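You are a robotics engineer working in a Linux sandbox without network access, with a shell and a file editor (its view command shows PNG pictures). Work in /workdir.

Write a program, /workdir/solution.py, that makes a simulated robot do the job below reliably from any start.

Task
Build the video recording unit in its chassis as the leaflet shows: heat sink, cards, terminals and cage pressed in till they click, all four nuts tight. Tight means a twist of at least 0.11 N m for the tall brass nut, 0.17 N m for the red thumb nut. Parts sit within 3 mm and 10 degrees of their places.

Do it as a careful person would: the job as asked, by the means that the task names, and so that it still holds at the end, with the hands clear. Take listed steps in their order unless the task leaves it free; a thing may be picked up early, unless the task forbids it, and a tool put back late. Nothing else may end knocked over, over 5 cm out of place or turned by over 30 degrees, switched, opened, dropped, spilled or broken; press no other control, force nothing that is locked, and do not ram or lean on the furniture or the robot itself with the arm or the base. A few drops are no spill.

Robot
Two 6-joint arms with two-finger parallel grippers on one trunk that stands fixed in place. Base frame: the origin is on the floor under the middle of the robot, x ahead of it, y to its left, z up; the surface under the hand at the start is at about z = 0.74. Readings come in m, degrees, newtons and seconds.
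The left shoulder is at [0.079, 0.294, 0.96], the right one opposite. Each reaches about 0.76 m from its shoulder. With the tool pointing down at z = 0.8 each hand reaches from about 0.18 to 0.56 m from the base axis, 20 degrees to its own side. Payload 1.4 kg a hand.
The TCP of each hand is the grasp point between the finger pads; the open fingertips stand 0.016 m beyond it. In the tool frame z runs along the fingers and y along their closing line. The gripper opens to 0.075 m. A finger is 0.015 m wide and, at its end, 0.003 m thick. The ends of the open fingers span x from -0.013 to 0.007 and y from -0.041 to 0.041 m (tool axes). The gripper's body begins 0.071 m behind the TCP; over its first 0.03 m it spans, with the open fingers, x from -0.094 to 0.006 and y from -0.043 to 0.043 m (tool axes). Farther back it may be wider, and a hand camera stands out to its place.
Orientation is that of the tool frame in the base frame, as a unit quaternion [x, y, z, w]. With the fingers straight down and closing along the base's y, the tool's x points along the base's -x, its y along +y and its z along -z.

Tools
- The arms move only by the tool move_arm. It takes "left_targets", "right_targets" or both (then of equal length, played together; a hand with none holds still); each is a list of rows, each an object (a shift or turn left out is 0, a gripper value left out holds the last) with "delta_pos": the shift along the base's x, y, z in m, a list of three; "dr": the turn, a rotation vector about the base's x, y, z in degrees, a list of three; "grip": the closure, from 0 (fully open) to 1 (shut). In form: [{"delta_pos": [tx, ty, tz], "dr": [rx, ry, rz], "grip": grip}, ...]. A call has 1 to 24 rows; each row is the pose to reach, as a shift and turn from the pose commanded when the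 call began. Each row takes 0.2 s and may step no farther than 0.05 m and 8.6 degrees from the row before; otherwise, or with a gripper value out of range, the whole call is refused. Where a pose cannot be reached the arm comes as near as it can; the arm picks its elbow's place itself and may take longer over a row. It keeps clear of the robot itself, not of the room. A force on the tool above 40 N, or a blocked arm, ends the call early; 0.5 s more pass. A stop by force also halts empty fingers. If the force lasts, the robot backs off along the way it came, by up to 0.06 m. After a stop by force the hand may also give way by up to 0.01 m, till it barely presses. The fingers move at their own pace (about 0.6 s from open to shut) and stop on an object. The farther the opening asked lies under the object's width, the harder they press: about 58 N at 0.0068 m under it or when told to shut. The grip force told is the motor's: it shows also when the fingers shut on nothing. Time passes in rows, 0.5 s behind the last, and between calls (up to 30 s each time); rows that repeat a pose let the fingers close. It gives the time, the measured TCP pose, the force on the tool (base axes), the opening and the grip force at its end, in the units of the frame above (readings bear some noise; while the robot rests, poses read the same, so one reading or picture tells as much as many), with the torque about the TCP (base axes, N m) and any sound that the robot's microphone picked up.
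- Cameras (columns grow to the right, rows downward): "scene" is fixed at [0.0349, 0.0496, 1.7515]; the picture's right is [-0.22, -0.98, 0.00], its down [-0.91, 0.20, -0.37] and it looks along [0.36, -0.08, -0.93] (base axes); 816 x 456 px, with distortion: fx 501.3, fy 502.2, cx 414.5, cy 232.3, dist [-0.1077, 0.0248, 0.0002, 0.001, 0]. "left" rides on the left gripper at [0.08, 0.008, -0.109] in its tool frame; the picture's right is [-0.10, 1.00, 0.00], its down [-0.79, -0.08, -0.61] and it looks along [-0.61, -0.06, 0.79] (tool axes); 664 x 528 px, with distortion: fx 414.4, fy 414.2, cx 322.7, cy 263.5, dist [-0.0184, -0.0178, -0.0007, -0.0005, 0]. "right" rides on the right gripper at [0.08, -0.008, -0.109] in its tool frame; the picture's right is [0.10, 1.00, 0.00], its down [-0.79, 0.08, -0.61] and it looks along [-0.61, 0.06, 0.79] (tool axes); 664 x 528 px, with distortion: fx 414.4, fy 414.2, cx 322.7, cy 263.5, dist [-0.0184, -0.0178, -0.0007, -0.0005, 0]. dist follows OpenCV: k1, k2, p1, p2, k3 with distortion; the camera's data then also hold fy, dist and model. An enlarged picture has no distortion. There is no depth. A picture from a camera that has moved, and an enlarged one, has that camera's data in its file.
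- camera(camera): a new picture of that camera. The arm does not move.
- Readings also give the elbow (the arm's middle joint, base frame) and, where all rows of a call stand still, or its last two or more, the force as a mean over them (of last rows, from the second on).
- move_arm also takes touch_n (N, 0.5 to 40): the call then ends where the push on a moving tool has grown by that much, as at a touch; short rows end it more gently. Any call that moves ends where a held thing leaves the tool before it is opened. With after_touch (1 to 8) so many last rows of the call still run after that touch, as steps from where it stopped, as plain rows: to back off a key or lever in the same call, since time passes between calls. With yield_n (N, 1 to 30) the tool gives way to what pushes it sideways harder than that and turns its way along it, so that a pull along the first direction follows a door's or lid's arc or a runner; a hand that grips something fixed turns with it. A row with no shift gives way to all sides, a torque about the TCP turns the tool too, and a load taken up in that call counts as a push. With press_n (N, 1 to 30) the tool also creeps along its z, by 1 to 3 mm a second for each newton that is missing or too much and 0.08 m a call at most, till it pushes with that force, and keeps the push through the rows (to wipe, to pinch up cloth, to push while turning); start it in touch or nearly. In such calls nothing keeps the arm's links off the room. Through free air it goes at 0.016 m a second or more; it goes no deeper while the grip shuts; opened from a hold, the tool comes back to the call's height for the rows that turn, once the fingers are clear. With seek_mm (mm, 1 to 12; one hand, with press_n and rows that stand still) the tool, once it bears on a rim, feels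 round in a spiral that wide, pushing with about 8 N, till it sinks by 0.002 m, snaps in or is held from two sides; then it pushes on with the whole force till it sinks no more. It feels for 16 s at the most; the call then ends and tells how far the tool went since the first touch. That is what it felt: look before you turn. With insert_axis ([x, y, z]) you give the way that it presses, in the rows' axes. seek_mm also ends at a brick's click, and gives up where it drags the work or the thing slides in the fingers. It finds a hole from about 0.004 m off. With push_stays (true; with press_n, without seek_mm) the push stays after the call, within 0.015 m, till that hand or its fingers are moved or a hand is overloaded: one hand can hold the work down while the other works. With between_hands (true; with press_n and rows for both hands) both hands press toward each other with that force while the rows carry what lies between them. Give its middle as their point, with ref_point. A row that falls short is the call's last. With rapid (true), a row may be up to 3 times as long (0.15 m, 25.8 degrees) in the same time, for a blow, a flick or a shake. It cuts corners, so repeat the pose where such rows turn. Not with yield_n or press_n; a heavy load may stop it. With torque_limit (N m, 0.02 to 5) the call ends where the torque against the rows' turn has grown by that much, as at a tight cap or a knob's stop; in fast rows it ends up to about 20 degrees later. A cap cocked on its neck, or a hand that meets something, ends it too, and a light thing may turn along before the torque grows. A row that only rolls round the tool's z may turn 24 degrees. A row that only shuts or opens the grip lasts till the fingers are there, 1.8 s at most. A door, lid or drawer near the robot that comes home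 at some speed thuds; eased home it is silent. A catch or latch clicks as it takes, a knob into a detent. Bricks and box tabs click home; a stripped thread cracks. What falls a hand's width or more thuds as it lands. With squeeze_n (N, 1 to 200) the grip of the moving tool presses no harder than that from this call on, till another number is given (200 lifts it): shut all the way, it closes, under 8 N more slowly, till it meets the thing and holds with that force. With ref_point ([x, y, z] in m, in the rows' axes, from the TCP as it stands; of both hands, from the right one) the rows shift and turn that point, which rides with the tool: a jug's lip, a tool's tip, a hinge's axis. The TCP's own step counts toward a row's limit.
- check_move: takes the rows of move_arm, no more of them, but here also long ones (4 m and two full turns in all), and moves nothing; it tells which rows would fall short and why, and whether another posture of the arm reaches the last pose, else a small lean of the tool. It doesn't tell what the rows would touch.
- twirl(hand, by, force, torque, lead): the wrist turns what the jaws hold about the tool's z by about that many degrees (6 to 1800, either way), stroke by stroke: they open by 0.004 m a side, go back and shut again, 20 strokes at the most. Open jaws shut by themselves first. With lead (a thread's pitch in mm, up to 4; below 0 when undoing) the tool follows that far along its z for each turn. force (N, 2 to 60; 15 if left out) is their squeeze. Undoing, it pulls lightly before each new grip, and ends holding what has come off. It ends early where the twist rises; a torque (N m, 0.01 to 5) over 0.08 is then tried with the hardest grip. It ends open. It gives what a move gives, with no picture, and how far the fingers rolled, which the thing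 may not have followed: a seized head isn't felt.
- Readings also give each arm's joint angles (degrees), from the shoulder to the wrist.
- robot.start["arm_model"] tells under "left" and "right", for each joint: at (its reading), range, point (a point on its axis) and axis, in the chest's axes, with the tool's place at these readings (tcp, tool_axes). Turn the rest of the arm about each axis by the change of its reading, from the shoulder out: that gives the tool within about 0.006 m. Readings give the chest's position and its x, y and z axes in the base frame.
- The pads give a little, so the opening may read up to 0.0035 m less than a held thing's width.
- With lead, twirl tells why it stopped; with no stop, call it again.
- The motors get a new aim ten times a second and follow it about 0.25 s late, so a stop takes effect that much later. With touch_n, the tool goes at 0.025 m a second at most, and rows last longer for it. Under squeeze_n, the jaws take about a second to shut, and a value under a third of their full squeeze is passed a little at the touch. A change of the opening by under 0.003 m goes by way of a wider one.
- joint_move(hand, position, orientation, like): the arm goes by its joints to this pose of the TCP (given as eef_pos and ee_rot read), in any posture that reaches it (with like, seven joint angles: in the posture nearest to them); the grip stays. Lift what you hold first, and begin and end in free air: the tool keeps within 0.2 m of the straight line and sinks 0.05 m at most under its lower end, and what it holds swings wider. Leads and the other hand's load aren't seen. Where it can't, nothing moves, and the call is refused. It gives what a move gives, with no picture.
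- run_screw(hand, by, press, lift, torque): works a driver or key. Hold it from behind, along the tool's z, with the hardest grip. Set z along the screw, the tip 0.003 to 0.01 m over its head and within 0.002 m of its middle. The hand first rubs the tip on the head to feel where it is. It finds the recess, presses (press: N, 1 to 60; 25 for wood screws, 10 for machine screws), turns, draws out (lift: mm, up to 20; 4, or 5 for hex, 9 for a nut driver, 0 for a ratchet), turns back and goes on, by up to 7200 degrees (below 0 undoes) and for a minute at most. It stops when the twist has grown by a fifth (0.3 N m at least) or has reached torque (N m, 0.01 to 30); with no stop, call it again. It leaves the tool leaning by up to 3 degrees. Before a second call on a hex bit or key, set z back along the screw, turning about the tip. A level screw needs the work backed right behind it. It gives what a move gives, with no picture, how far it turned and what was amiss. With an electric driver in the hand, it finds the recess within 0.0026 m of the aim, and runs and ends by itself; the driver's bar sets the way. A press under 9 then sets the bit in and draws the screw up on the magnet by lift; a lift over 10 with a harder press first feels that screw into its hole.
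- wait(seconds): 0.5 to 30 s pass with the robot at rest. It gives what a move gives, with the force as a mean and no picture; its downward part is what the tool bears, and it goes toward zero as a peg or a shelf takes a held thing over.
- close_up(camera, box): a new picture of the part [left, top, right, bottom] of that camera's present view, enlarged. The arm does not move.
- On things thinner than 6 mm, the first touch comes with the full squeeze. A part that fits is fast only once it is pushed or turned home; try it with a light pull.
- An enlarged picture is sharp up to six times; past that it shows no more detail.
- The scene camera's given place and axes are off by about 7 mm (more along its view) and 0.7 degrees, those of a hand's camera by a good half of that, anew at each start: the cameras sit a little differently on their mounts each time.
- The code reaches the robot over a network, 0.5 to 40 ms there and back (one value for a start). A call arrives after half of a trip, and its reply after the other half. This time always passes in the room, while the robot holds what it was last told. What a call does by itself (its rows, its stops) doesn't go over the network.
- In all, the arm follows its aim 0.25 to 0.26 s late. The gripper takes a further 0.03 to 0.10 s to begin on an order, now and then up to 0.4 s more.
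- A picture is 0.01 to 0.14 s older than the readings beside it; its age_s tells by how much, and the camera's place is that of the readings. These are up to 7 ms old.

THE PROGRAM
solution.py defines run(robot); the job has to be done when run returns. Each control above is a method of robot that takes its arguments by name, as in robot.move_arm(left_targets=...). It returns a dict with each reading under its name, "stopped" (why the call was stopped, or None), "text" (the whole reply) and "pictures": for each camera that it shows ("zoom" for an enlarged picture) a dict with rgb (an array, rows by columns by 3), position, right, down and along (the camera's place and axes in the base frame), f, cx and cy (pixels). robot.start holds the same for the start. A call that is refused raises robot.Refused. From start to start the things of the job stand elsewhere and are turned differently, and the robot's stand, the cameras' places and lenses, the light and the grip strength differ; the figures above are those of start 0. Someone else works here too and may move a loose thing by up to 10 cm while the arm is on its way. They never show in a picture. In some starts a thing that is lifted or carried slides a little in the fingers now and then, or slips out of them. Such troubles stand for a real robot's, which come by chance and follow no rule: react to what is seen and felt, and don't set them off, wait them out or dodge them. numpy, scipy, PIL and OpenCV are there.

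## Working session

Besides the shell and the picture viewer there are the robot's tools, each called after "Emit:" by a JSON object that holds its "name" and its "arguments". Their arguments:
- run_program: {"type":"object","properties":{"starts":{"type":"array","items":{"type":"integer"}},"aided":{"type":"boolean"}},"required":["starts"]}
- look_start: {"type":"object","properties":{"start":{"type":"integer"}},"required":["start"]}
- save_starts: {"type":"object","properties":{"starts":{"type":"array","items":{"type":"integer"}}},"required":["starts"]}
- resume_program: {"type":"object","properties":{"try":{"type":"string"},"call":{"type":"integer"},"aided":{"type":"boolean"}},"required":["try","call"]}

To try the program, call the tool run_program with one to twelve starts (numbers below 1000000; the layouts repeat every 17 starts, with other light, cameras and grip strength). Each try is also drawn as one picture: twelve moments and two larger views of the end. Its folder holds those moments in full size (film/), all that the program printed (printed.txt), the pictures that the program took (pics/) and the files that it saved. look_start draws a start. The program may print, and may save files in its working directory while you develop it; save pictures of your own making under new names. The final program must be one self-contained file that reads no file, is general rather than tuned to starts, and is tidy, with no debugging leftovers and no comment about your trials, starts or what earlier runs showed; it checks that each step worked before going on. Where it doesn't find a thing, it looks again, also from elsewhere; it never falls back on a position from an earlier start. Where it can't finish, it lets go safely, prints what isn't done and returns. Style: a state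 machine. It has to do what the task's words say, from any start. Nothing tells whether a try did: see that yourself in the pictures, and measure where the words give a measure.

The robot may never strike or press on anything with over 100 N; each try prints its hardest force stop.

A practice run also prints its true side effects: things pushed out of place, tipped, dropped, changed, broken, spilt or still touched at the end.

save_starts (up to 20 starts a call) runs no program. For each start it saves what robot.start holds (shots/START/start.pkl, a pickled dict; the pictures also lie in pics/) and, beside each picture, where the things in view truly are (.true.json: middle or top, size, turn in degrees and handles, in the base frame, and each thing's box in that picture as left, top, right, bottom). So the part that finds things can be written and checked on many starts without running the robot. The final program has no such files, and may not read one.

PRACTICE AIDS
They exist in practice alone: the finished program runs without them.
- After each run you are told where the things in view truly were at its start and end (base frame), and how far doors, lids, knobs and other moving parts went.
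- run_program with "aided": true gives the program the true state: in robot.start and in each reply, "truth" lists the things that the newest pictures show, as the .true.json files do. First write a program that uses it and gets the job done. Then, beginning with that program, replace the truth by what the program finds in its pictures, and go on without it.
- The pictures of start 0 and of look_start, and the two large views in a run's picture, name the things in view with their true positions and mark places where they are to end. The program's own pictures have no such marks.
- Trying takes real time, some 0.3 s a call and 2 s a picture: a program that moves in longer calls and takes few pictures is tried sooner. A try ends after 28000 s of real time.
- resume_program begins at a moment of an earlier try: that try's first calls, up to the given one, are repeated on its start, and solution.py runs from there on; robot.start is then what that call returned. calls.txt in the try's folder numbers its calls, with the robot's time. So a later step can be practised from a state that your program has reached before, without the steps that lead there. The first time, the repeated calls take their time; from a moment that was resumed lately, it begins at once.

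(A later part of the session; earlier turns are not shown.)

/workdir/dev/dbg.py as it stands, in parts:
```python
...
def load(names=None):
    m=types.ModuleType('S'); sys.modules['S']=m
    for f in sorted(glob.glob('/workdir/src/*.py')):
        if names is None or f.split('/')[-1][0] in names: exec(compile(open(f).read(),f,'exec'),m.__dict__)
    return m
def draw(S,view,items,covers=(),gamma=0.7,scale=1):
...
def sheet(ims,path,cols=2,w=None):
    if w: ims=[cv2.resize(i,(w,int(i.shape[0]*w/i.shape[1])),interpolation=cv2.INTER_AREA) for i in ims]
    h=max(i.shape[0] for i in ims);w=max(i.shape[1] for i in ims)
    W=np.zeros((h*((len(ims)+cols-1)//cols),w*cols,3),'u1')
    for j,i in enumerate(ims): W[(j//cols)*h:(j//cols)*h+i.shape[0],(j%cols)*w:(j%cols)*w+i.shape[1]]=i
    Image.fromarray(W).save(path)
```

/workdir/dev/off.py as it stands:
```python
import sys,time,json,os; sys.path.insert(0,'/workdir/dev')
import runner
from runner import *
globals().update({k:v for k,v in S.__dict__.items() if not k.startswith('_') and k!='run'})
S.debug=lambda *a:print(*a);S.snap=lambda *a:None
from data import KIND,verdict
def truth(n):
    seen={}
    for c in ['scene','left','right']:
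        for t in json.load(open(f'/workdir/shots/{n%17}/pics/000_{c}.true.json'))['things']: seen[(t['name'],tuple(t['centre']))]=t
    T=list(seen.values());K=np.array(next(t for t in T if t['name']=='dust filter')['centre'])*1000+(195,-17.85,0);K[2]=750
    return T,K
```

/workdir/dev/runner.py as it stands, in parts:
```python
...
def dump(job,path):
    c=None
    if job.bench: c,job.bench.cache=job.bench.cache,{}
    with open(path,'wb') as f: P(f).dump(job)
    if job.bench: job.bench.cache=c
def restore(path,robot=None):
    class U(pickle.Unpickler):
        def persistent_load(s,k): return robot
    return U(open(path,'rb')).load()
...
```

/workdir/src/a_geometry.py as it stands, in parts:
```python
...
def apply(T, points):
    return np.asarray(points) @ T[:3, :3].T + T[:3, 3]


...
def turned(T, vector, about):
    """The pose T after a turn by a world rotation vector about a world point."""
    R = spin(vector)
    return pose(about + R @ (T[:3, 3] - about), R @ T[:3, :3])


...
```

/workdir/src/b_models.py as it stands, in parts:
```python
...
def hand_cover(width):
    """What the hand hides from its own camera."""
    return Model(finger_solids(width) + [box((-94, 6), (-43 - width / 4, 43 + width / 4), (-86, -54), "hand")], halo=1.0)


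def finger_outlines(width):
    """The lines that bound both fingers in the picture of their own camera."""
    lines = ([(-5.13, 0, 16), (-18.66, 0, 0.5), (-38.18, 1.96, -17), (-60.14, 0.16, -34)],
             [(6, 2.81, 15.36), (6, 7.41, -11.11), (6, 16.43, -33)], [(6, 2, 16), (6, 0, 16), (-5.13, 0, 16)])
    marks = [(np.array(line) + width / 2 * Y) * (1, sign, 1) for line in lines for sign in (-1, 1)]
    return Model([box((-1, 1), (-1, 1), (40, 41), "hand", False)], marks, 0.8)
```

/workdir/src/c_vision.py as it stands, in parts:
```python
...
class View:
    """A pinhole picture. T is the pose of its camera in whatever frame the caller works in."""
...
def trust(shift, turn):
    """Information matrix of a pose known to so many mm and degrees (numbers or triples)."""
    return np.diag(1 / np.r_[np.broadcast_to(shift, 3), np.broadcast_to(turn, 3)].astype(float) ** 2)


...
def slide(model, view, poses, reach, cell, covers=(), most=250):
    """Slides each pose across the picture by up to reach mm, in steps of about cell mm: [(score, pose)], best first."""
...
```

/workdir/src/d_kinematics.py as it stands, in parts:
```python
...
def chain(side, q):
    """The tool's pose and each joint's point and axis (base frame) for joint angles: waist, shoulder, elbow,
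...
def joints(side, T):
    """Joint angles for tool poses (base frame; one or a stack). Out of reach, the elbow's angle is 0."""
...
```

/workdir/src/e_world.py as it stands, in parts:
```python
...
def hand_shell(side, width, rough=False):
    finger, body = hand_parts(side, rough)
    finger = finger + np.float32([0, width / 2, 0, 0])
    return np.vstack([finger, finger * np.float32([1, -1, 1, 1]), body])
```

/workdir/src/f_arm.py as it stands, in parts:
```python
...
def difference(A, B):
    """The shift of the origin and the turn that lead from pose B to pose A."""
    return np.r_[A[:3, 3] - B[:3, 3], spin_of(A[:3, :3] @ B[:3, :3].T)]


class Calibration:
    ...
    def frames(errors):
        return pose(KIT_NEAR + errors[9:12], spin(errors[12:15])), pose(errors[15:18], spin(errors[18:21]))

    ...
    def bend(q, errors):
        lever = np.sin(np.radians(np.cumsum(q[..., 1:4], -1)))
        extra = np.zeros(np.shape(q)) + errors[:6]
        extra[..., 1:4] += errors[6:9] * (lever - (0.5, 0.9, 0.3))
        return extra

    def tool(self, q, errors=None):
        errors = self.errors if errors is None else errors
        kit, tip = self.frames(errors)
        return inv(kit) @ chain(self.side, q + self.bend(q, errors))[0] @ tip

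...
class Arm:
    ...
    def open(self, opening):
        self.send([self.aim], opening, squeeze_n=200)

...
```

View /workdir/tmp/a.png

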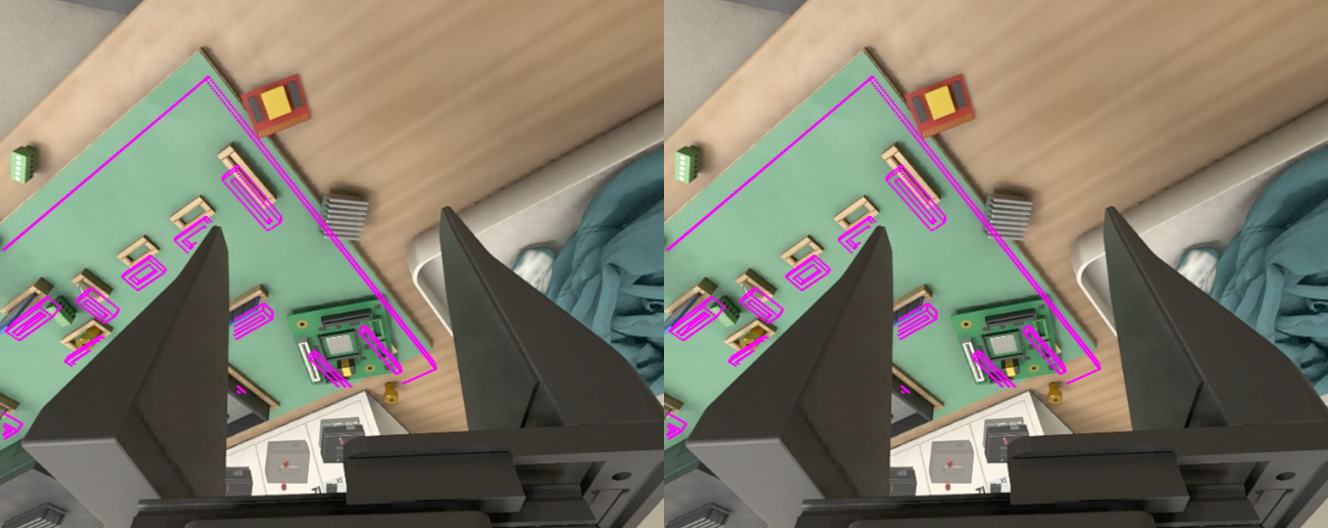

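```bash
cd /workdir; cat > tmp/t23.py <<'E'
import sys; sys.path.insert(0,'/workdir/dev')
from off import *
np.set_printoptions(precision=1,linewidth=200)
for r in sorted(glob.glob('runs/012_*')):
    job=restore(r+'/end.pkl')
    for s,a in job.arms.items():
        c=a.calibration
        if len(c.sightings)<4: continue
        M=np.array([difference(T,c.tool(q)) for q,T,w,J in c.sightings]);chi=[m@x[2]@m for m,x in zip(M,c.sightings)]
        print(r[9:],s,c.errors[:9],c.errors[12:14],'chi',np.round(chi).astype(int))
        if r.endswith('start2') and s=='left':
            for (q,T,w,J),m in zip(c.sightings,M): print('    ',q,m,np.sqrt(np.diag(np.linalg.inv(w))))
E
OMP_NUM_THREADS=1 python tmp/t23.py
```

```text
start0 left [ 0.2 -0.6  1.1  2.5  0.2  1.5  0.7 -0.2  0.8] [-0.3  0.5] chi [4 1 1 3 3 2 2]
start1 left [ 0.2  0.1  0.8  1.3 -1.1  1.4  0.3 -0.   0.8] [-0.2  0. ] chi [1 1 1 3 1 1 0]
start12 left [ 0.6 -0.4  0.2  1.2 -0.8  3.3  0.7 -0.   0.2] [-0.4  0.2] chi [2 1 1 6 3 5 7]
start13 left [ 0.2  0.3  0.5  1.2  2.8 -0.9  0.4 -0.4  0.8] [-0.2  0.6] chi [9 5 2 2 1 2 3 2 2 1 2 1 2 1 4 1 1]
start13 right [ 0.7 -0.2  0.1 -1.6 -1.3 -2.7  0.  -0.   1.1] [-0.2  0.3] chi [ 4  2  3 12]
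start14 left [ 0.7  0.7  0.4  3.6 -1.5  0.4  0.3 -0.1  1. ] [-0.2  0.4] chi [2 2 3 1 3 4 4 3 2 2]
start16 left [-0.1 -0.5 -0.2  0.1  0.2  2.4  0.5  0.1  1.1] [-0.5  0.1] chi [1 2 1 8 1 2 4 5]
start16 right [-0.1 -1.7 -0.3 -1.7  1.2 -2.6 -0.1 -0.3  0.2] [ 0.3 -0.1] chi [ 3  2  2 13  1]
start2 left [ 0.5  1.2 -1.4  5.6 -0.8  8.1  4.3 -0.1 -1.1] [1.  0.4] chi [27  4  5 15  2  2]
     [-17.   54.8  27.2  89.4 -27.7   9.2] [-5.6  0.2  0.9  0.6 -0.2  0.5] [1.3 1.2 1.5 0.3 0.3 0.3]
     [-48.8  43.5  45.2  68.7  16.1 -96. ] [ 0.8  1.7  0.8 -0.1  0.1  0.1] [1.  1.2 1.1 0.3 0.3 0.3]
     [-39.8  36.6  53.6  63.5   1.9  14.5] [ 0.6 -0.4 -0.3 -0.3 -0.3 -0.3] [1.2 1.1 1.4 0.3 0.3 0.2]
     [-14.4  27.7  51.9  91.8  -6.4 -81.4] [ 0.9 -3.4 -0.3 -0.  -0.3  0.1] [2.  2.8 1.8 0.6 0.5 0.2]
     [-46.7  36.6  43.3  78.9  -3.6 -93.8] [ 0.3  0.8 -0.4  0.1 -0.  -0. ] [1.6 2.2 1.5 0.4 0.4 0.3]
     [ -16.6   37.4   61.5   47.6   10.1 -102.5] [-0.1 -1.1  0.4  0.4  0.1 -0.3] [12.8  6.8  7.9  2.   2.6  1.4]
start2 right [ 0.2 -0.6  1.3  1.5 -0.8  6.3  0.8 -0.   0.4] [ 0.3 -0. ] chi [2 2 1 2]
start3 left [-0.3  0.6  0.7  2.1  2.5  0.8  0.6 -0.2  1. ] [0.  1.1] chi [ 2  2  2 16  4  0  6  4  3  3  2  1 10  8  0  2  2  2]
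start5 left [ 0.1 -0.6  0.5  2.   0.6  4.1  0.6  0.1  0.5] [-0.3  0.4] chi [2 0 1 2 1 1 1 6 4 4]
start6 left [-0.4  0.3  0.   1.9  1.  -1.7  0.4  0.1  0.9] [-0.2  0.6] chi [3 5 2 1 2 2 1 2 3 4 2 3 2 4 2]
start6 right [-0.2 -1.3  0.8  0.6 -1.3 -2.1  1.2 -0.2  1. ] [-0.2  0.8] chi [3 2 2 6 2]
start7 left [ 1.1  0.3  0.5  3.1 -0.9 -1.   0.8  0.3  0.8] [-0.1  0.9] chi [3 0 3 5 1 6 1 6 7 5 5 1 2 3 4]
start9 left [ 0.6 -0.1 -0.4  1.7 -0.8  1.1  0.6  0.2  1.2] [-0.2  0.5] chi [5 4 1 4 0 7 5 1 1 1 2 4 2 2]
```

```bash
cd /workdir; cat > tmp/t24.py <<'E'
import sys; sys.path.insert(0,'/workdir/dev')
from off import *
np.set_printoptions(precision=1,linewidth=200)
ims=[]
for r in sorted(glob.glob('runs/012_*')):
    job=restore(r+'/end.pkl');a=job.arms['left']
    print(r[9:],difference(a.mount,a.told_mount),difference(job.arms['right'].mount,job.arms['right'].told_mount))
    if r[14:] in('2','5'):
        for f,w in (('004',22),('006',75)):
            j=json.load(open(f'{r}/pics/{f}_zoom.json'));j['rgb']=np.array(Image.open(f'{r}/pics/{f}_zoom.png'))[...,:3]
            ims.append(draw(S,View(j,a.mount),[(finger_outlines(w),HERE)]))
sheet(ims,'tmp/a.png',2)
c=restore('runs/012_start2/end.pkl').arms['left'].calibration
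from scipy.optimize import least_squares
for sp in (ERROR_SPREAD,np.r_[ERROR_SPREAD[:15],8,8,8,2,2,2]):
  for use in (range(6),range(1,6)):
    def res(e): return np.r_[np.concatenate([np.linalg.cholesky(c.sightings[i][2]).T@difference(c.sightings[i][1],c.tool(c.sightings[i][0],e)) for i in use]),(e-c.guess)/sp]
    x=least_squares(res,c.errors);print(round(2*x.cost),x.x,difference(c.sightings[0][1],c.tool(c.sightings[0][0],x.x)))
E
rm -f tmp/a.png; OMP_NUM_THREADS=1 python tmp/t24.py
```

```text
start0 [ 0.2 -2.1 10.8 -0.   0.  -0.1] [0. 0. 0. 0. 0. 0.]
start1 [-0.6  4.4 -5.4 -0.3  0.1 -0.2] [0. 0. 0. 0. 0. 0.]
start12 [-1.9  2.2  6.6  0.3  0.  -0.2] [0. 0. 0. 0. 0. 0.]
start13 [ 4.   2.3  4.4 -0.1 -0.2 -0.3] [-4.8  2.   8.2 -0.1  0.3  0.1]
start14 [ 1.5 -2.8 -0.7  0.1  0.3 -0. ] [0. 0. 0. 0. 0. 0.]
start16 [ 1.3  0.5 -0.8  0.3  0.3 -0. ] [-4.9  0.3  4.8  0.2  0.3  0. ]
start2 [-2.6 -2.2  5.2  0.3  0.2 -0. ] [ 1.3 -1.5 -4.2  0.   0.1  0.3]
start3 [ 1.8 -0.5  0.9  0.1  0.2 -0. ] [0. 0. 0. 0. 0. 0.]
start5 [-9.  -1.9  4.  -0.1 -0.1  0.1] [0. 0. 0. 0. 0. 0.]
start6 [ 0.1  6.2 -2.3 -0.1  0.2 -0.3] [-1.1  1.7 -2.4 -0.1  0.2  0.3]
start7 [-3.2  1.3  8.  -0.2  0.2 -0.2] [0. 0. 0. 0. 0. 0.]
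start9 [ 0.  -0.5  1.2 -0.1  0.   0.2] [0. 0. 0. 0. 0. 0.]
93 [   0.5    1.3   -1.5    5.7   -0.8    8.1    4.4   -0.2   -1.1   60.4 -106.6   -6.8    1.     0.4    0.3    0.1   -1.1    0.4    0.3   -0.1    0.2] [-5.2  0.2  1.2  0.6 -0.3  0.5]
24 [   0.6   -0.3    1.1    4.4   -1.9    8.1    1.5    0.2    0.5   54.4 -107.4   -2.5    0.2    0.6    0.4   -0.4   -0.    -0.1    0.    -0.4    0.1] [-11.1   2.6  -7.5   1.2   1.3   0.3]
82 [   0.5    1.2   -1.5    5.7   -0.8    5.7    4.6   -0.2   -0.6   61.3 -107.4   -8.3    1.1    0.3    0.3    0.9   -0.     3.6    0.1   -0.2    2.5] [-3.9  0.9  1.5  0.7 -0.1  0.4]
19 [   0.6   -0.3    1.     4.5   -2.     5.7    1.4    0.2    0.3   53.8 -107.3   -1.2    0.1    0.7    0.3   -0.7    1.7   -1.4    0.    -0.5    2.5] [-11.5   2.3  -7.8   1.3   1.3   0.2]
```

```bash
cd /workdir; cat > tmp/t25.py <<'E'
import sys; sys.path.insert(0,'/workdir/dev')
from off import *
np.set_printoptions(precision=1,linewidth=200)
r='runs/012_start2';arm=restore(r+'/end.pkl').arms['left'];c=arm.calibration
e=np.array([0.6,-0.3,1.1,4.4,-1.9,8.1,1.5,0.2,0.5,54.4,-107.4,-2.5,0.2,0.6,0.4,-0.4,0,-0.1,0,-0.4,0.1]);ims=[]
for f in ('008','023'):
    j=json.load(open(r+f'/pics/{f}_left.json'));j['rgb']=np.array(Image.open(r+f'/pics/{f}_left.png'))[...,:3]
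    v=View(j);q=joints('left',v.told@inv(arm.told_mount));print(q,j['age_s'])
    for T in (c.sightings[0][1] if f=='008' else c.tool(q),c.tool(q,e)):
        v.T=T@arm.mount;ims.append(draw(S,v,[(KIT,HERE)],[(hand_cover(75),T)]))
        x=fit(KIT,[v],HERE,trust(20,4),(4,3,2.5,1.5,1,.6,.4),[(hand_cover(75),T)],T[:3,3]);print(x.score,difference(inv(x.T)@T,c.tool(q,e)))
sheet(ims,'tmp/a.png',2)
E
rm -f tmp/a.png; OMP_NUM_THREADS=1 python tmp/t25.py; head -12 runs/012_start2/calls.txt
```

```text
[-17.   54.7  27.4  89.4 -27.7   9.1] 0.03
0.5113626628640265 [-8.8  4.2 -8.5  0.4  1.4  0. ]
0.25515956022259223 [-3.7 19.5  1.  -0.2 -0.  -0.7]
[-14.4  29.6  61.4  86.    3.9   6.6] 0.033
0.5382056228230987 [ 0.2 -1.  -0.6 -0.4 -0.3 -0. ]
0.5404535606729922 [ 0.1 -1.  -0.6 -0.4 -0.3  0. ]
1 6.3 s move_arm
2 7.3 s move_arm
3 7.3 s close_up
4 8.7 s move_arm
5 8.7 s close_up
6 10.9 s move_arm
7 11.0 s camera
8 15.5 s move_arm
9 15.5 s camera
10 19.2 s move_arm
11 19.2 s camera
12 19.8 s close_up
```

View /workdir/tmp/a.png

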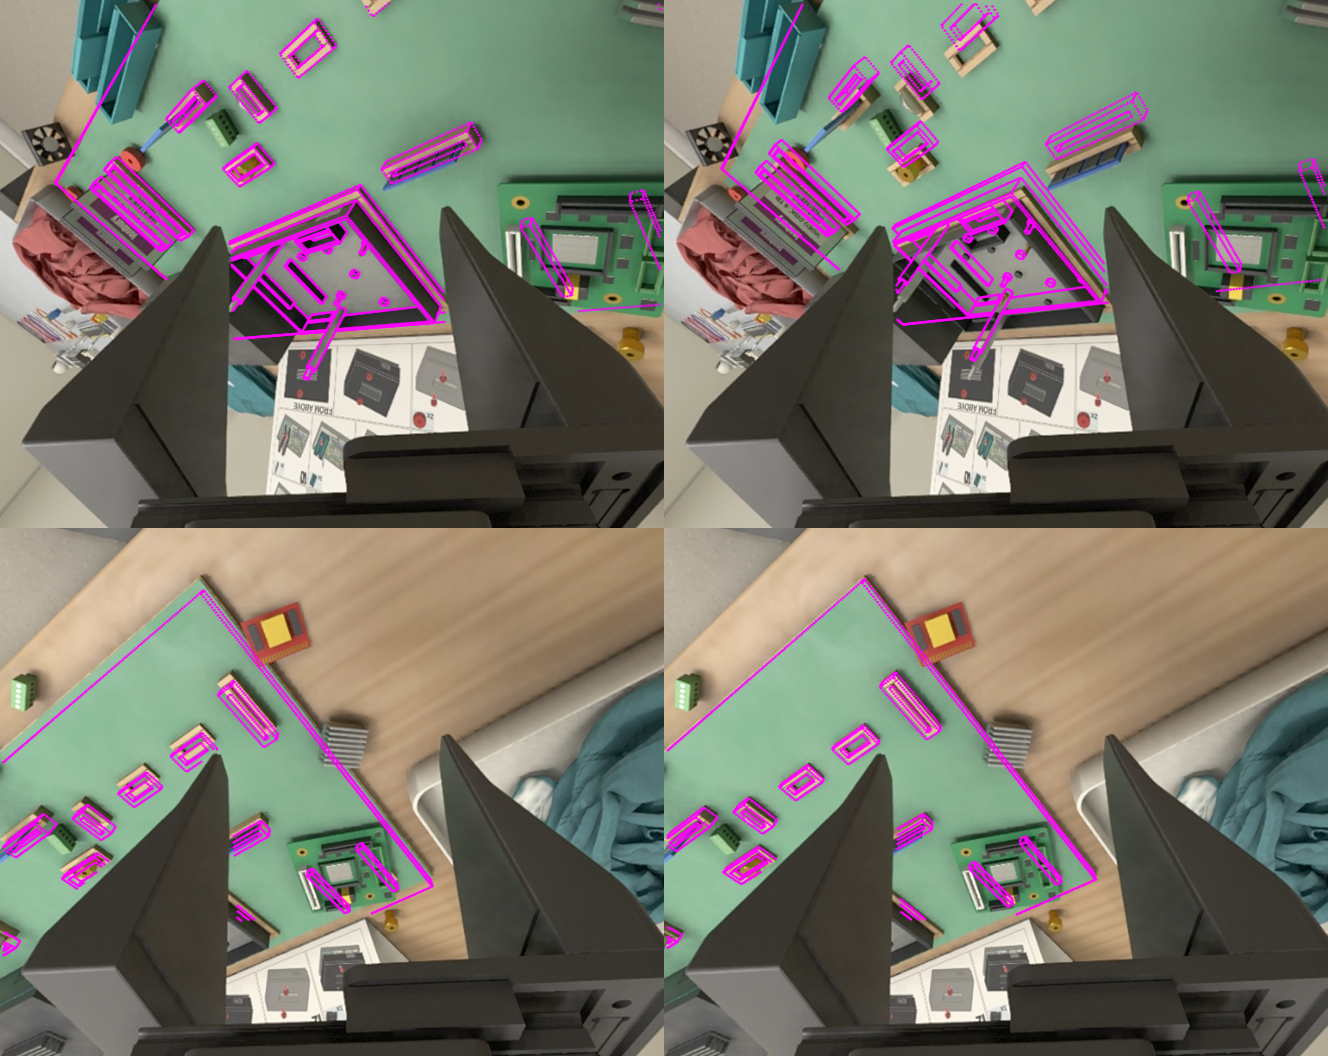

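```bash
cd /workdir; cat > tmp/t26.py <<'E'
import sys; sys.path.insert(0,'/workdir/dev')
from off import *
np.set_printoptions(precision=1,linewidth=200)
job=restore('runs/012_start2/end.pkl');D=[]
E={'left':np.array([0.6,-0.3,1.1,4.4,-1.9,8.1,1.5,0.2,0.5,54.4,-107.4,-2.5,0.2,0.6,0.4,-0.4,0,-0.1,0,-0.4,0.1]),'right':job.arms['right'].calibration.errors}
cov0=[(t.model,t.T) for t in job.bench.things]
for s,arm in job.arms.items():
  for f in sorted(glob.glob(f'runs/*_start2/pics/*_{s}.json')):
    if '000_' in f: continue
    j=json.load(open(f));j['rgb']=np.array(Image.open(f[:-4]+'png'))[...,:3]
    v=View(j);q=joints(s,v.told@inv(arm.told_mount));T=arm.calibration.tool(q,E[s]);v.T=T@arm.mount;cov=[(hand_cover(75),T)]+cov0
    st=slide(KIT,v,[turned(HERE,a*v.T[:3,2],v.T[:3,3]) for a in(-2,0,2)],40,3,cov,200)[:2]
    x=max((fit(KIT,[v],P,trust(15,3),(4,2.5,1.5,1,.6,.4),cov,T[:3,3],HERE,300) for _,P in st),key=lambda f:f.score)
    if x.score>.45 and x.count>250:
        print(s,f[5:8],f[-13:-10],q,'%.2f'%x.score,x.count,difference(inv(x.T)@T,T),j['age_s']);D.append((s,q,inv(x.T)@T,x.info))
pickle.dump((D,E),open('tmp/s2.pkl','wb'))
E
OMP_NUM_THREADS=1 python tmp/t26.py
```

```text
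left 009 009 [-34.6  44.3  34.9  85.2  -3.7 -96.3] 0.71 467 [ 0.5  1.7  1.  -0.  -0.6  0.2] 0.053
left 009 014 [-11.4  38.3  53.1  84.7  -7.3 -92.7] 0.76 384 [ 0.8 -1.1  0.9  0.1 -0.2  0.2] 0.044
left 009 024 [-30.9  51.7  29.1  70.4   8.7  13.5] 0.64 438 [-2.9  0.6  0.3 -0.2 -0.3 -0. ] 0.046
left 009 030 [-31.7  39.   54.2  77.4 -20.5  39.7] 0.61 319 [ 1.8  1.3 -0.   0.2 -0.2  0.1] 0.031
left 011 008 [-17.2  55.5  25.3  90.8 -27.7   8.9] 0.57 438 [-11.6   5.2 -10.7   0.6   1.8   0.1] 0.031
left 011 015 [-44.3  37.5  48.9  69.9   9.5 -91.1] 0.66 459 [ 0.6  0.1 -1.  -0.  -0.1  0.1] 0.055
left 011 020 [-31.9  46.7  33.7  73.9  -7.8  55.2] 0.68 421 [-0.5  1.1  0.8  0.1 -0.4  0. ] 0.025
left 011 022 [-23.7  39.6  59.4  55.1 -21.2  97. ] 0.66 381 [ 2.   1.8 -0.1  0.2 -0.2  0.1] 0.03
left 011 027 [-6.1 32.3 55.3 75.8 -5.8 99.4] 0.65 265 [ 1.5  0.2 -0.8 -0.2  0.  -0. ] 0.057
left 011 030 [-58.1   9.7  86.4  73.5  18.3  97.2] 0.70 494 [ 3.9  0.4 -0.9 -0.2  1.   0.2] 0.039
left 011 036 [-29.5  39.9  44.9  63.8  16.1  29.3] 0.67 317 [-1.  -0.2  0.5 -0.1 -0.  -0.2] 0.03
left 012 008 [-17.   54.7  27.4  89.4 -27.7   9.1] 0.56 392 [-8.8  4.2 -6.6  0.8  1.4  0. ] 0.03
left 012 011 [-48.7  43.6  45.1  68.8  16.1 -96. ] 0.65 431 [ 0.3 -0.2 -0.6 -0.1 -0.1  0.1] 0.027
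left 012 013 [-39.8  36.6  53.4  63.6   1.8  14.4] 0.66 397 [-0.2 -0.2 -0.5  0.1 -0.2  0. ] 0.036
left 012 030 [-44.6  42.3  36.9  84.7 -10.6 -35.1] 0.67 324 [-0.3  0.  -0.1  0.1 -0.4  0.1] 0.036
left 012 033 [-14.4  27.8  51.8  91.9  -6.3 -81.4] 0.69 463 [-0.5 -1.7  0.2 -0.  -0.3  0. ] 0.027
left 012 038 [-46.7  36.6  43.3  79.1  -3.6 -93.8] 0.68 365 [ 0.4 -0.6  0.1 -0.1 -0.3  0.1] 0.053
right 009 52_ [18.3 39.  46.6 88.5 -2.9 40.2] 0.61 399 [ 0.6  0.2  1.2  0.3 -0.1  0.1] 0.024
right 009 54_ [-23.3  23.6  77.3  85.7  16.5  54.7] 0.69 316 [ 2.9 -4.   1.   1.5  0.7  0.1] 0.038
right 009 57_ [-34.6  18.6  82.4  86.1  24.   65.2] 0.76 345 [ 4.   2.   0.4 -0.3  0.9  0.2] 0.049
right 009 59_ [ 6.3 35.3 54.6 62.6 -6.3 80.6] 0.70 371 [-0.5  1.2  0.4  0.5  0.2  0.2] 0.02
right 009 64_ [ -7.7  30.4  51.9  84.8  18.3 102. ] 0.63 360 [ 1.6  0.8 -1.3 -0.   0.4  0.1] 0.02
right 011 50_ [ 14.2  22.2  81.4  54.6  10.7 -46.5] 0.63 409 [ 0.7 -0.4 -0.  -0.  -0.3 -0.1] 0.032
right 011 54_ [  3.1  33.1  63.6  69.   19.1 -95.3] 0.59 379 [-0.1  1.5  0.  -0.  -0.3  0. ] 0.034
right 011 57_ [ 10.2  44.   39.1  89.   15.4 -51.1] 0.57 440 [ 0.7 -0.5  0.1  0.  -0.3  0. ] 0.044
right 012 51_ [  2.9  37.   55.5  77.9  22.2 -93.7] 0.59 367 [ 0.2 -1.2 -0.3 -0.  -0.1 -0.2] 0.044
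right 012 53_ [ 12.4  26.7  67.7  70.8   8.5 -41.5] 0.62 404 [ 0.1  0.4 -0.3  0.1 -0.4  0. ] 0.028
right 012 56_ [25.8 12.1 93.3 49.8 -2.9 41.5] 0.58 367 [ 0.5 -0.2  0.5  0.   0.   0. ] 0.045
right 012 58_ [-10.8  33.2  64.2  80.3  15.3  39.4] 0.57 419 [ 0.8  1.7  0.7 -0.3  0.1  0.3] 0.041
```

```bash
cd /workdir; cat > tmp/t27.py <<'E'
import sys; sys.path.insert(0,'/workdir/dev')
from off import *
np.set_printoptions(precision=1,linewidth=200)
D,E=pickle.load(open('tmp/s2.pkl','rb'));job=restore('runs/012_start2/end.pkl');c=job.arms['left'].calibration
for s,q,T,info in D:
    if s=='left':
        P=apply(T,hand_shell(s,75)[:,:3]);kit=c.frames(E[s])[0];pts=apply(inv(kit),chain(s,q+c.bend(q,E[s]))[1])
        print(q,T[:3,3],T[:3,2].round(2)*10,P[P[:,0].argmax()],pts[2],pts[3],'dq',c.bend(q,E[s])*0+joints(s,kit@T@inv(c.frames(E[s])[1]))-q-c.bend(q,E[s]))
E
OMP_NUM_THREADS=1 python tmp/t27.py; ls runs/012_start2/film | head -20
```

```text
[-34.6  44.3  34.9  85.2  -3.7 -96.3] [-155.2   85.9  211.1] [ 1.1 -1.8 -9.8] [-55.8 133.6 262.1] [-362.1  297.1  396.7] [-157.4  156.7  441.6] dq [ 0.1 -0.9  1.3 -0.9  0.3 -0. ]
[-11.4  38.3  53.1  84.7  -7.3 -92.7] [-123.6  259.5  177. ] [-0.4 -1.5 -9.9] [-36.1 341.3 230.2] [-351.1  376.8  415. ] [-103.8  327.7  407. ] dq [-0.2 -0.  -0.2 -0.   0.1 -0.4]
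[-30.9  51.7  29.1  70.4   8.7  13.5] [-55.  170.5 176. ] [ 4.1 -1.1 -9. ] [ 21.7 143.5 266.3] [-334.9  296.2  371.2] [-120.6  168.6  409. ] dq [-0.1 -1.8  3.3 -1.9 -0.  -0.1]
[-31.7  39.   54.2  77.4 -20.5  39.7] [-181.4  161.8  155.8] [-1.3 -3.7 -9.2] [-95.4 108.2 239. ] [-372.6  315.4  413. ] [-158.   183.7  397.5] dq [ 0.2  0.2 -0.3  0.1  0.2  0.1]
[-17.2  55.5  25.3  90.8 -27.7   8.9] [-123.5  215.7  156.8] [-1.2 -4.8 -8.7] [ -4.3 243.  204.1] [-302.6  343.   357.1] [-64.  270.2 394.4] dq [ 0.2 -2.7  7.7 -3.   0.   0.1]
[-44.3  37.5  48.9  69.9   9.5 -91.1] [-180.6   46.4  196.8] [ 3.3 -1.2 -9.4] [-91.1  68.2 276. ] [-401.4  287.1  417.1] [-220.5  111.9  431. ] dq [ 0.  -0.   0.3 -0.3  0.1 -0.1]
[-31.9  46.7  33.7  73.9  -7.8  55.2] [-75.4 144.6 193.5] [ 2.1 -3.3 -9.2] [-25.7 160.9 250.3] [-350.1  300.9  388.8] [-138.3  169.9  428.4] dq [-0.  -0.8  1.3 -0.8  0.2  0. ]
[-23.7  39.6  59.4  55.1 -21.2  97. ] [-49.  177.  146.6] [ 1.5 -4.9 -8.6] [ 19.3 291.4 230.2] [-358.5  337.5  411.2] [-130.3  238.2  369.9] dq [ 0.2  0.2 -0.3  0.1  0.2  0.2]
[-6.1 32.3 55.3 75.8 -5.8 99.4] [-54.9 382.7 202.9] [ 1.9 -1.7 -9.7] [ -6.9 372.  262.5] [-371.7  396.2  430.9] [-120.9  370.5  440.2] dq [ 0.1  0.4 -0.4  0.  -0.2  0.1]
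[-58.1   9.7  86.4  73.5  18.3  97.2] [-267.6  166.4  221.4] [ 2.8  0.6 -9.6] [-201.1  170.8  363.9] [-499.1  361.1  466.8] [-365.5  148.8  440.7] dq [ 1.1  0.7 -1.   0.4 -1.1  0.8]
[-29.5  39.9  44.9  63.8  16.1  29.3] [-53.4 220.7 212.1] [ 5.  -0.  -8.7] [  6.4 163.8 301.2] [-366.1  320.2  410.5] [-146.9  197.2  431.6] dq [-0.1 -0.3  0.5 -0.2 -0.1  0.1]
[-17.   54.7  27.4  89.4 -27.7   9.1] [-120.9  216.1  158.1] [-1.1 -4.8 -8.7] [ -2.1 243.  206.7] [-304.4  344.1  359.9] [-64.9 271.7 391.7] dq [ 0.1 -1.7  4.8 -1.4  0.3  0.1]
[-48.7  43.6  45.1  68.8  16.1 -96. ] [-182.    17.8  166.6] [ 3.9 -0.5 -9.2] [-97.9  37.8 251.9] [-397.1  261.3  398.8] [-230.    72.3  402.1] dq [-0.  -0.   0.2 -0.3  0.1 -0.1]
[-39.8  36.6  53.4  63.6   1.8  14.4] [-150.2  119.9  179.3] [ 2.9 -2.4 -9.3] [-72.4  81.2 264.2] [-394.6  299.8  419.6] [-200.1  139.2  418. ] dq [-0.1 -0.1  0.4 -0.3  0.3 -0. ]
[-44.6  42.3  36.9  84.7 -10.6 -35.1] [-245.6   57.2  212.6] [ 0.  -2.8 -9.6] [-137.1   97.3  249.8] [-389.6  274.4  402.9] [-212.3  100.8  448. ] dq [-0.1 -0.4  0.7 -0.5  0.4 -0.2]
[-14.4  27.8  51.8  91.9  -6.3 -81.4] [-166.1  251.2  254.1] [ 0.4 -1.5 -9.9] [-67.1 306.8 297.3] [-394.   378.   441.5] [-153.4  317.2  486.6] dq [-0.3 -0.4  0.5 -0.5  0.1 -0.3]
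[-46.7  36.6  43.3  79.1  -3.6 -93.8] [-236.9   18.   235.2] [ 1.4 -2.6 -9.6] [-132.6   42.5  292.7] [-409.3  284.4  419.7] [-238.3  103.9  462.3] dq [-0.1 -0.2  0.3 -0.4  0.2 -0.1]
00_0s.png
01_6s.png
02_15s.png
03_22s.png
04_30s.png
05_36s.png
06_43s.png
07_50s.png
08_58s.png
09_65s.png
10_71s.png
11_75s.png
```

```bash
cd /workdir; cat > tmp/t28.py <<'E'
import sys; sys.path.insert(0,'/workdir/dev')
from off import *
np.set_printoptions(precision=1,linewidth=200)
for r in sorted(glob.glob('runs/012_*')):
    job=restore(r+'/end.pkl')
    for s,a in job.arms.items():
        c=a.calibration
        for k,(q,T,w,J) in enumerate(c.sightings):
            m=difference(T,c.tool(q))
            if q[2]<31 or q[1]>52 or q[3]>88 or q[4]<-25: print(r[14:],s,k,q,m,round(m@w@m))
E
OMP_NUM_THREADS=1 python tmp/t28.py; python - <<'E'
import pickle
st=pickle.load(open('/workdir/shots/2/start.pkl','rb'))
print(st['arm_model']['left'])
E
```

```text
0 left 0 [ -5.9  35.6  57.6  84.1 -29.5  22.2] [-0.   1.4  0.8  0.2  0.1 -0.1] 4
0 left 4 [-51.5  38.   50.5  88.6  -4.5 -60.8] [-0.1  0.1 -0.3  0.  -0.4  0.1] 3
0 left 5 [-64.6  51.1  28.5  72.4  -4.7 -75.9] [-1.7 -0.3 -2.7  0.  -0.7  0.2] 2
1 left 3 [-14.5  10.6  77.9  91.5  19.4  88.2] [ 1.2 -1.4  1.8 -0.1  0.4  0.2] 3
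1 left 5 [-56.3  50.4  25.7  89.2  17.1  -7.8] [-1.  -0.5 -0.6  0.  -0.2  0. ] 1
12 left 0 [ -7.9  24.8  74.9  76.5 -29.4  19.6] [ 0.3  0.3  1.4  0.3  0.2 -0. ] 2
13 left 0 [-15.8  41.5  57.   91.2 -17.3 104. ] [ 1.4  1.3  0.3  0.2 -0.3  0.1] 9
13 left 1 [ -9.1  14.4  93.1  68.1 -25.   53.8] [-1.1  0.1 -0.1  0.3 -0.  -0.2] 5
13 left 5 [-67.9  32.9  48.3  88.1   5.  104.9] [ 0.9 -0.4  0.3  0.2 -0.1  0.1] 2
13 left 8 [-68.6  40.2  36.7  89.2   1.9  71.1] [-0.5 -1.3 -0.7  0.2  0.1 -0.2] 2
13 left 9 [27.1  3.3 98.8 89.9 13.7 52.1] [ 1.   0.2 -1.8 -0.4 -0.1 -0.1] 1
13 left 10 [ -58.4   27.1   60.8   88.9   -9.1 -103.3] [ 0.5  1.2  0.2  0.1 -0.1 -0.1] 2
13 left 11 [ -9.4  27.   54.7  89.8 -12.9 -62.8] [-0.  -0.9 -0.3  0.2  0.2  0.1] 1
13 left 14 [-52.8  54.3  29.9  87.5  16.  101.8] [-1.5 -0.   0.6 -0.3 -0.1 -0.1] 4
13 right 1 [ 32.   31.7  54.1  89.5   8.7 -83.1] [ 0.6  0.8  0.6 -0.1  0.3 -0.1] 2
13 right 3 [  5.6  25.   67.2  89.3  -6.  -21.2] [ 1.  -2.7 -6.   1.3  0.1  0.3] 12
14 left 0 [-14.6  35.8  63.6  73.  -28.7  11.2] [-0.3  0.   0.7  0.1 -0.3 -0. ] 2
14 left 2 [-17.3  51.6  30.1  91.3 -21.6  49.6] [-1.1 -0.8  0.8  0.3 -0.1 -0.1] 3
16 left 0 [-14.   37.3  55.7  80.5 -28.5  13. ] [-0.4  0.3  0.1  0.   0.1 -0.1] 1
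16 left 3 [ -1.4  23.9  75.4  90.7 -15.4  28.2] [3.1 0.1 5.4 0.6 1.1 0. ] 8
16 left 6 [ -42.5   57.9   30.9   80.8  -18.5 -104.5] [ 0.4  0.8 -0.7  0.2 -0.3 -0. ] 4
16 left 7 [-25.9  22.3  83.4  88.9  14.3 -44.5] [-0.5 -1.3 -0.7 -0.1 -0.1 -0.2] 5
2 left 0 [-17.   54.8  27.2  89.4 -27.7   9.2] [-5.6  0.2  0.9  0.6 -0.2  0.5] 27
2 left 3 [-14.4  27.7  51.9  91.8  -6.4 -81.4] [ 0.9 -3.4 -0.3 -0.  -0.3  0.1] 15
3 left 1 [ -0.3  14.7  93.6  69.7 -25.2  61. ] [-0.1 -0.3  0.6  0.2  0.2 -0.2] 2
3 left 5 [ 23.4 -11.1  99.4  89.  -24.7 -82.4] [ 1.  -0.1  0.4  0.1  0.3 -0. ] 0
3 left 6 [-67.5  45.2  30.6  90.8   2.6  83. ] [-2.  -0.2 -1.  -0.1  0.1  0.1] 6
3 left 8 [-20.   21.1  68.3  88.1  -6.8  -0.6] [0.8 0.7 0.6 0.1 0.1 0.2] 3
3 left 9 [-46.3  21.2  78.4  71.2 -28.2  -5.6] [-0.4 -0.8 -0.3  0.5 -0.2  0.1] 3
3 left 10 [  1.6  37.3  51.2  86.2 -25.1 -94.6] [-0.7 -1.2  0.3  0.1 -0.1 -0.2] 2
3 left 12 [ -59.7   51.9   22.    85.1   -7.4 -100.3] [ 3.6  1.  -0.6 -0.1  0.3  0.3] 10
3 left 13 [ -53.7   60.7   23.6   65.5    2.5 -101.1] [-2.  -0.8  0.   0.   0.  -0.5] 8
3 left 14 [ 26.9  56.1  36.   88.5 -23.2 -63.4] [-0.1 -0.   0.5  0.2  0.   0.1] 0
3 left 16 [-46.   21.9  71.8  90.9 -12.1 -31.3] [ 1.1 -1.2 -0.4  0.   0.1  0. ] 2
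5 left 0 [-13.7  32.3  65.8  75.2 -28.4  12.8] [ 0.3  0.8  0.4  0.3  0.  -0. ] 2
5 left 4 [-63.5  51.   28.2  82.8   7.3  85. ] [-0.1 -0.4  0.8  0.1  0.  -0. ] 1
6 left 0 [-13.1  21.9  79.8  71.3 -28.8  13.6] [-1.   0.2  0.3  0.2 -0.  -0.2] 3
6 left 5 [-39.7  20.8  80.   91.5   0.2 -98.3] [ 0.3 -0.1  0.2 -0.1 -0.2 -0. ] 2
6 left 6 [ -9.7  19.6  69.6  87.  -26.7 -95.4] [ 0.1  0.1  0.1  0.1  0.2 -0.1] 1
6 left 8 [ -1.   30.1  77.6  88.5  -0.9 -83.1] [-0.2 -0.8  0.5 -0.3 -0.2 -0.1] 3
6 left 10 [ -62.9   60.2   24.1   85.2  -24.3 -102.1] [-0.3  1.4 -1.1 -0.2 -0.1 -0.3] 2
6 left 11 [-27.   46.   30.4  83.3  -6.5  79.2] [ 0.1 -1.5 -0.5 -0.1 -0.  -0.1] 3
6 right 1 [ 17.1  45.7  45.3  89.2  19.4 -85. ] [-0.2  0.1 -0.2 -0.1 -0.2  0.3] 2
7 left 0 [  2.5  44.6  45.7  90.7 -29.8  30.1] [-0.7  0.5  0.9  0.3 -0.  -0.1] 3
7 left 5 [-20.8  24.6  70.2  91.1  18.8  56.3] [-0.1  0.8  1.2  0.2  0.2  0.3] 6
7 left 8 [-47.9  56.3  23.8  79.7 -17.7 -35.2] [ 0.1  0.4 -1.   0.1 -0.6  0.4] 7
7 left 10 [-49.4  41.8  30.7  88.3  -6.7 -91.8] [ 2.1  1.6 -0.1 -0.1  0.  -0. ] 5
7 left 13 [-31.3  49.7  29.   74.6  14.2  22.9] [-0.8  0.6  0.  -0.2  0.   0.3] 3
9 left 0 [ -6.4  34.8  61.3  80.7 -29.2  20.6] [-2.   1.6 -0.3 -0.  -0.3  0. ] 5
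9 left 6 [-15.9  13.6  85.3  89.5  -3.6 -18.7] [ 2.2  0.8 -0.7 -0.1  0.1  0.1] 5
9 left 7 [-63.   54.1  32.1  77.3 -12.8 -87.3] [-1.6 -0.7 -2.1  0.2 -0.7 -0.1] 1
{'at': [31.79, 17.36, 0.0, 86.74, 75.35, 90.18, 31.89], 'range': [[-148.0, 173.0], [-88.0, 118.0], [0.0, 0.0], [2.0, 175.0], [-88.0, 88.0], [2.0, 178.0], [-118.0, 118.0]], 'point': [[0.06, 0.3, -0.0409], [0.077, 0.2894, 0.0], [0.077, 0.2894, 0.0], [0.1439, 0.2479, 0.252], [0.3584, 0.1151, 0.2505], [0.3925, 0.0939, 0.1769], [0.3593, 0.1146, 0.1412]], 'axis': [[0.0, 0.0, -1.0], [0.5268, 0.85, 0.0], [0.0, 0.0, 0.0], [0.5268, 0.85, 0.0], [0.5268, 0.85, 0.0], [0.85, -0.5267, 0.0096], [-0.0099, 0.0024, 0.9999]], 'slides': [False, False, False, False, False, False, False], 'tcp': [0.3166, 0.1143, 0.0097], 'tool_axes': [[-1.0, -0.0019, -0.0099], [-0.0019, 1.0, -0.0024], [0.0099, -0.0024, -0.9999]]}
```

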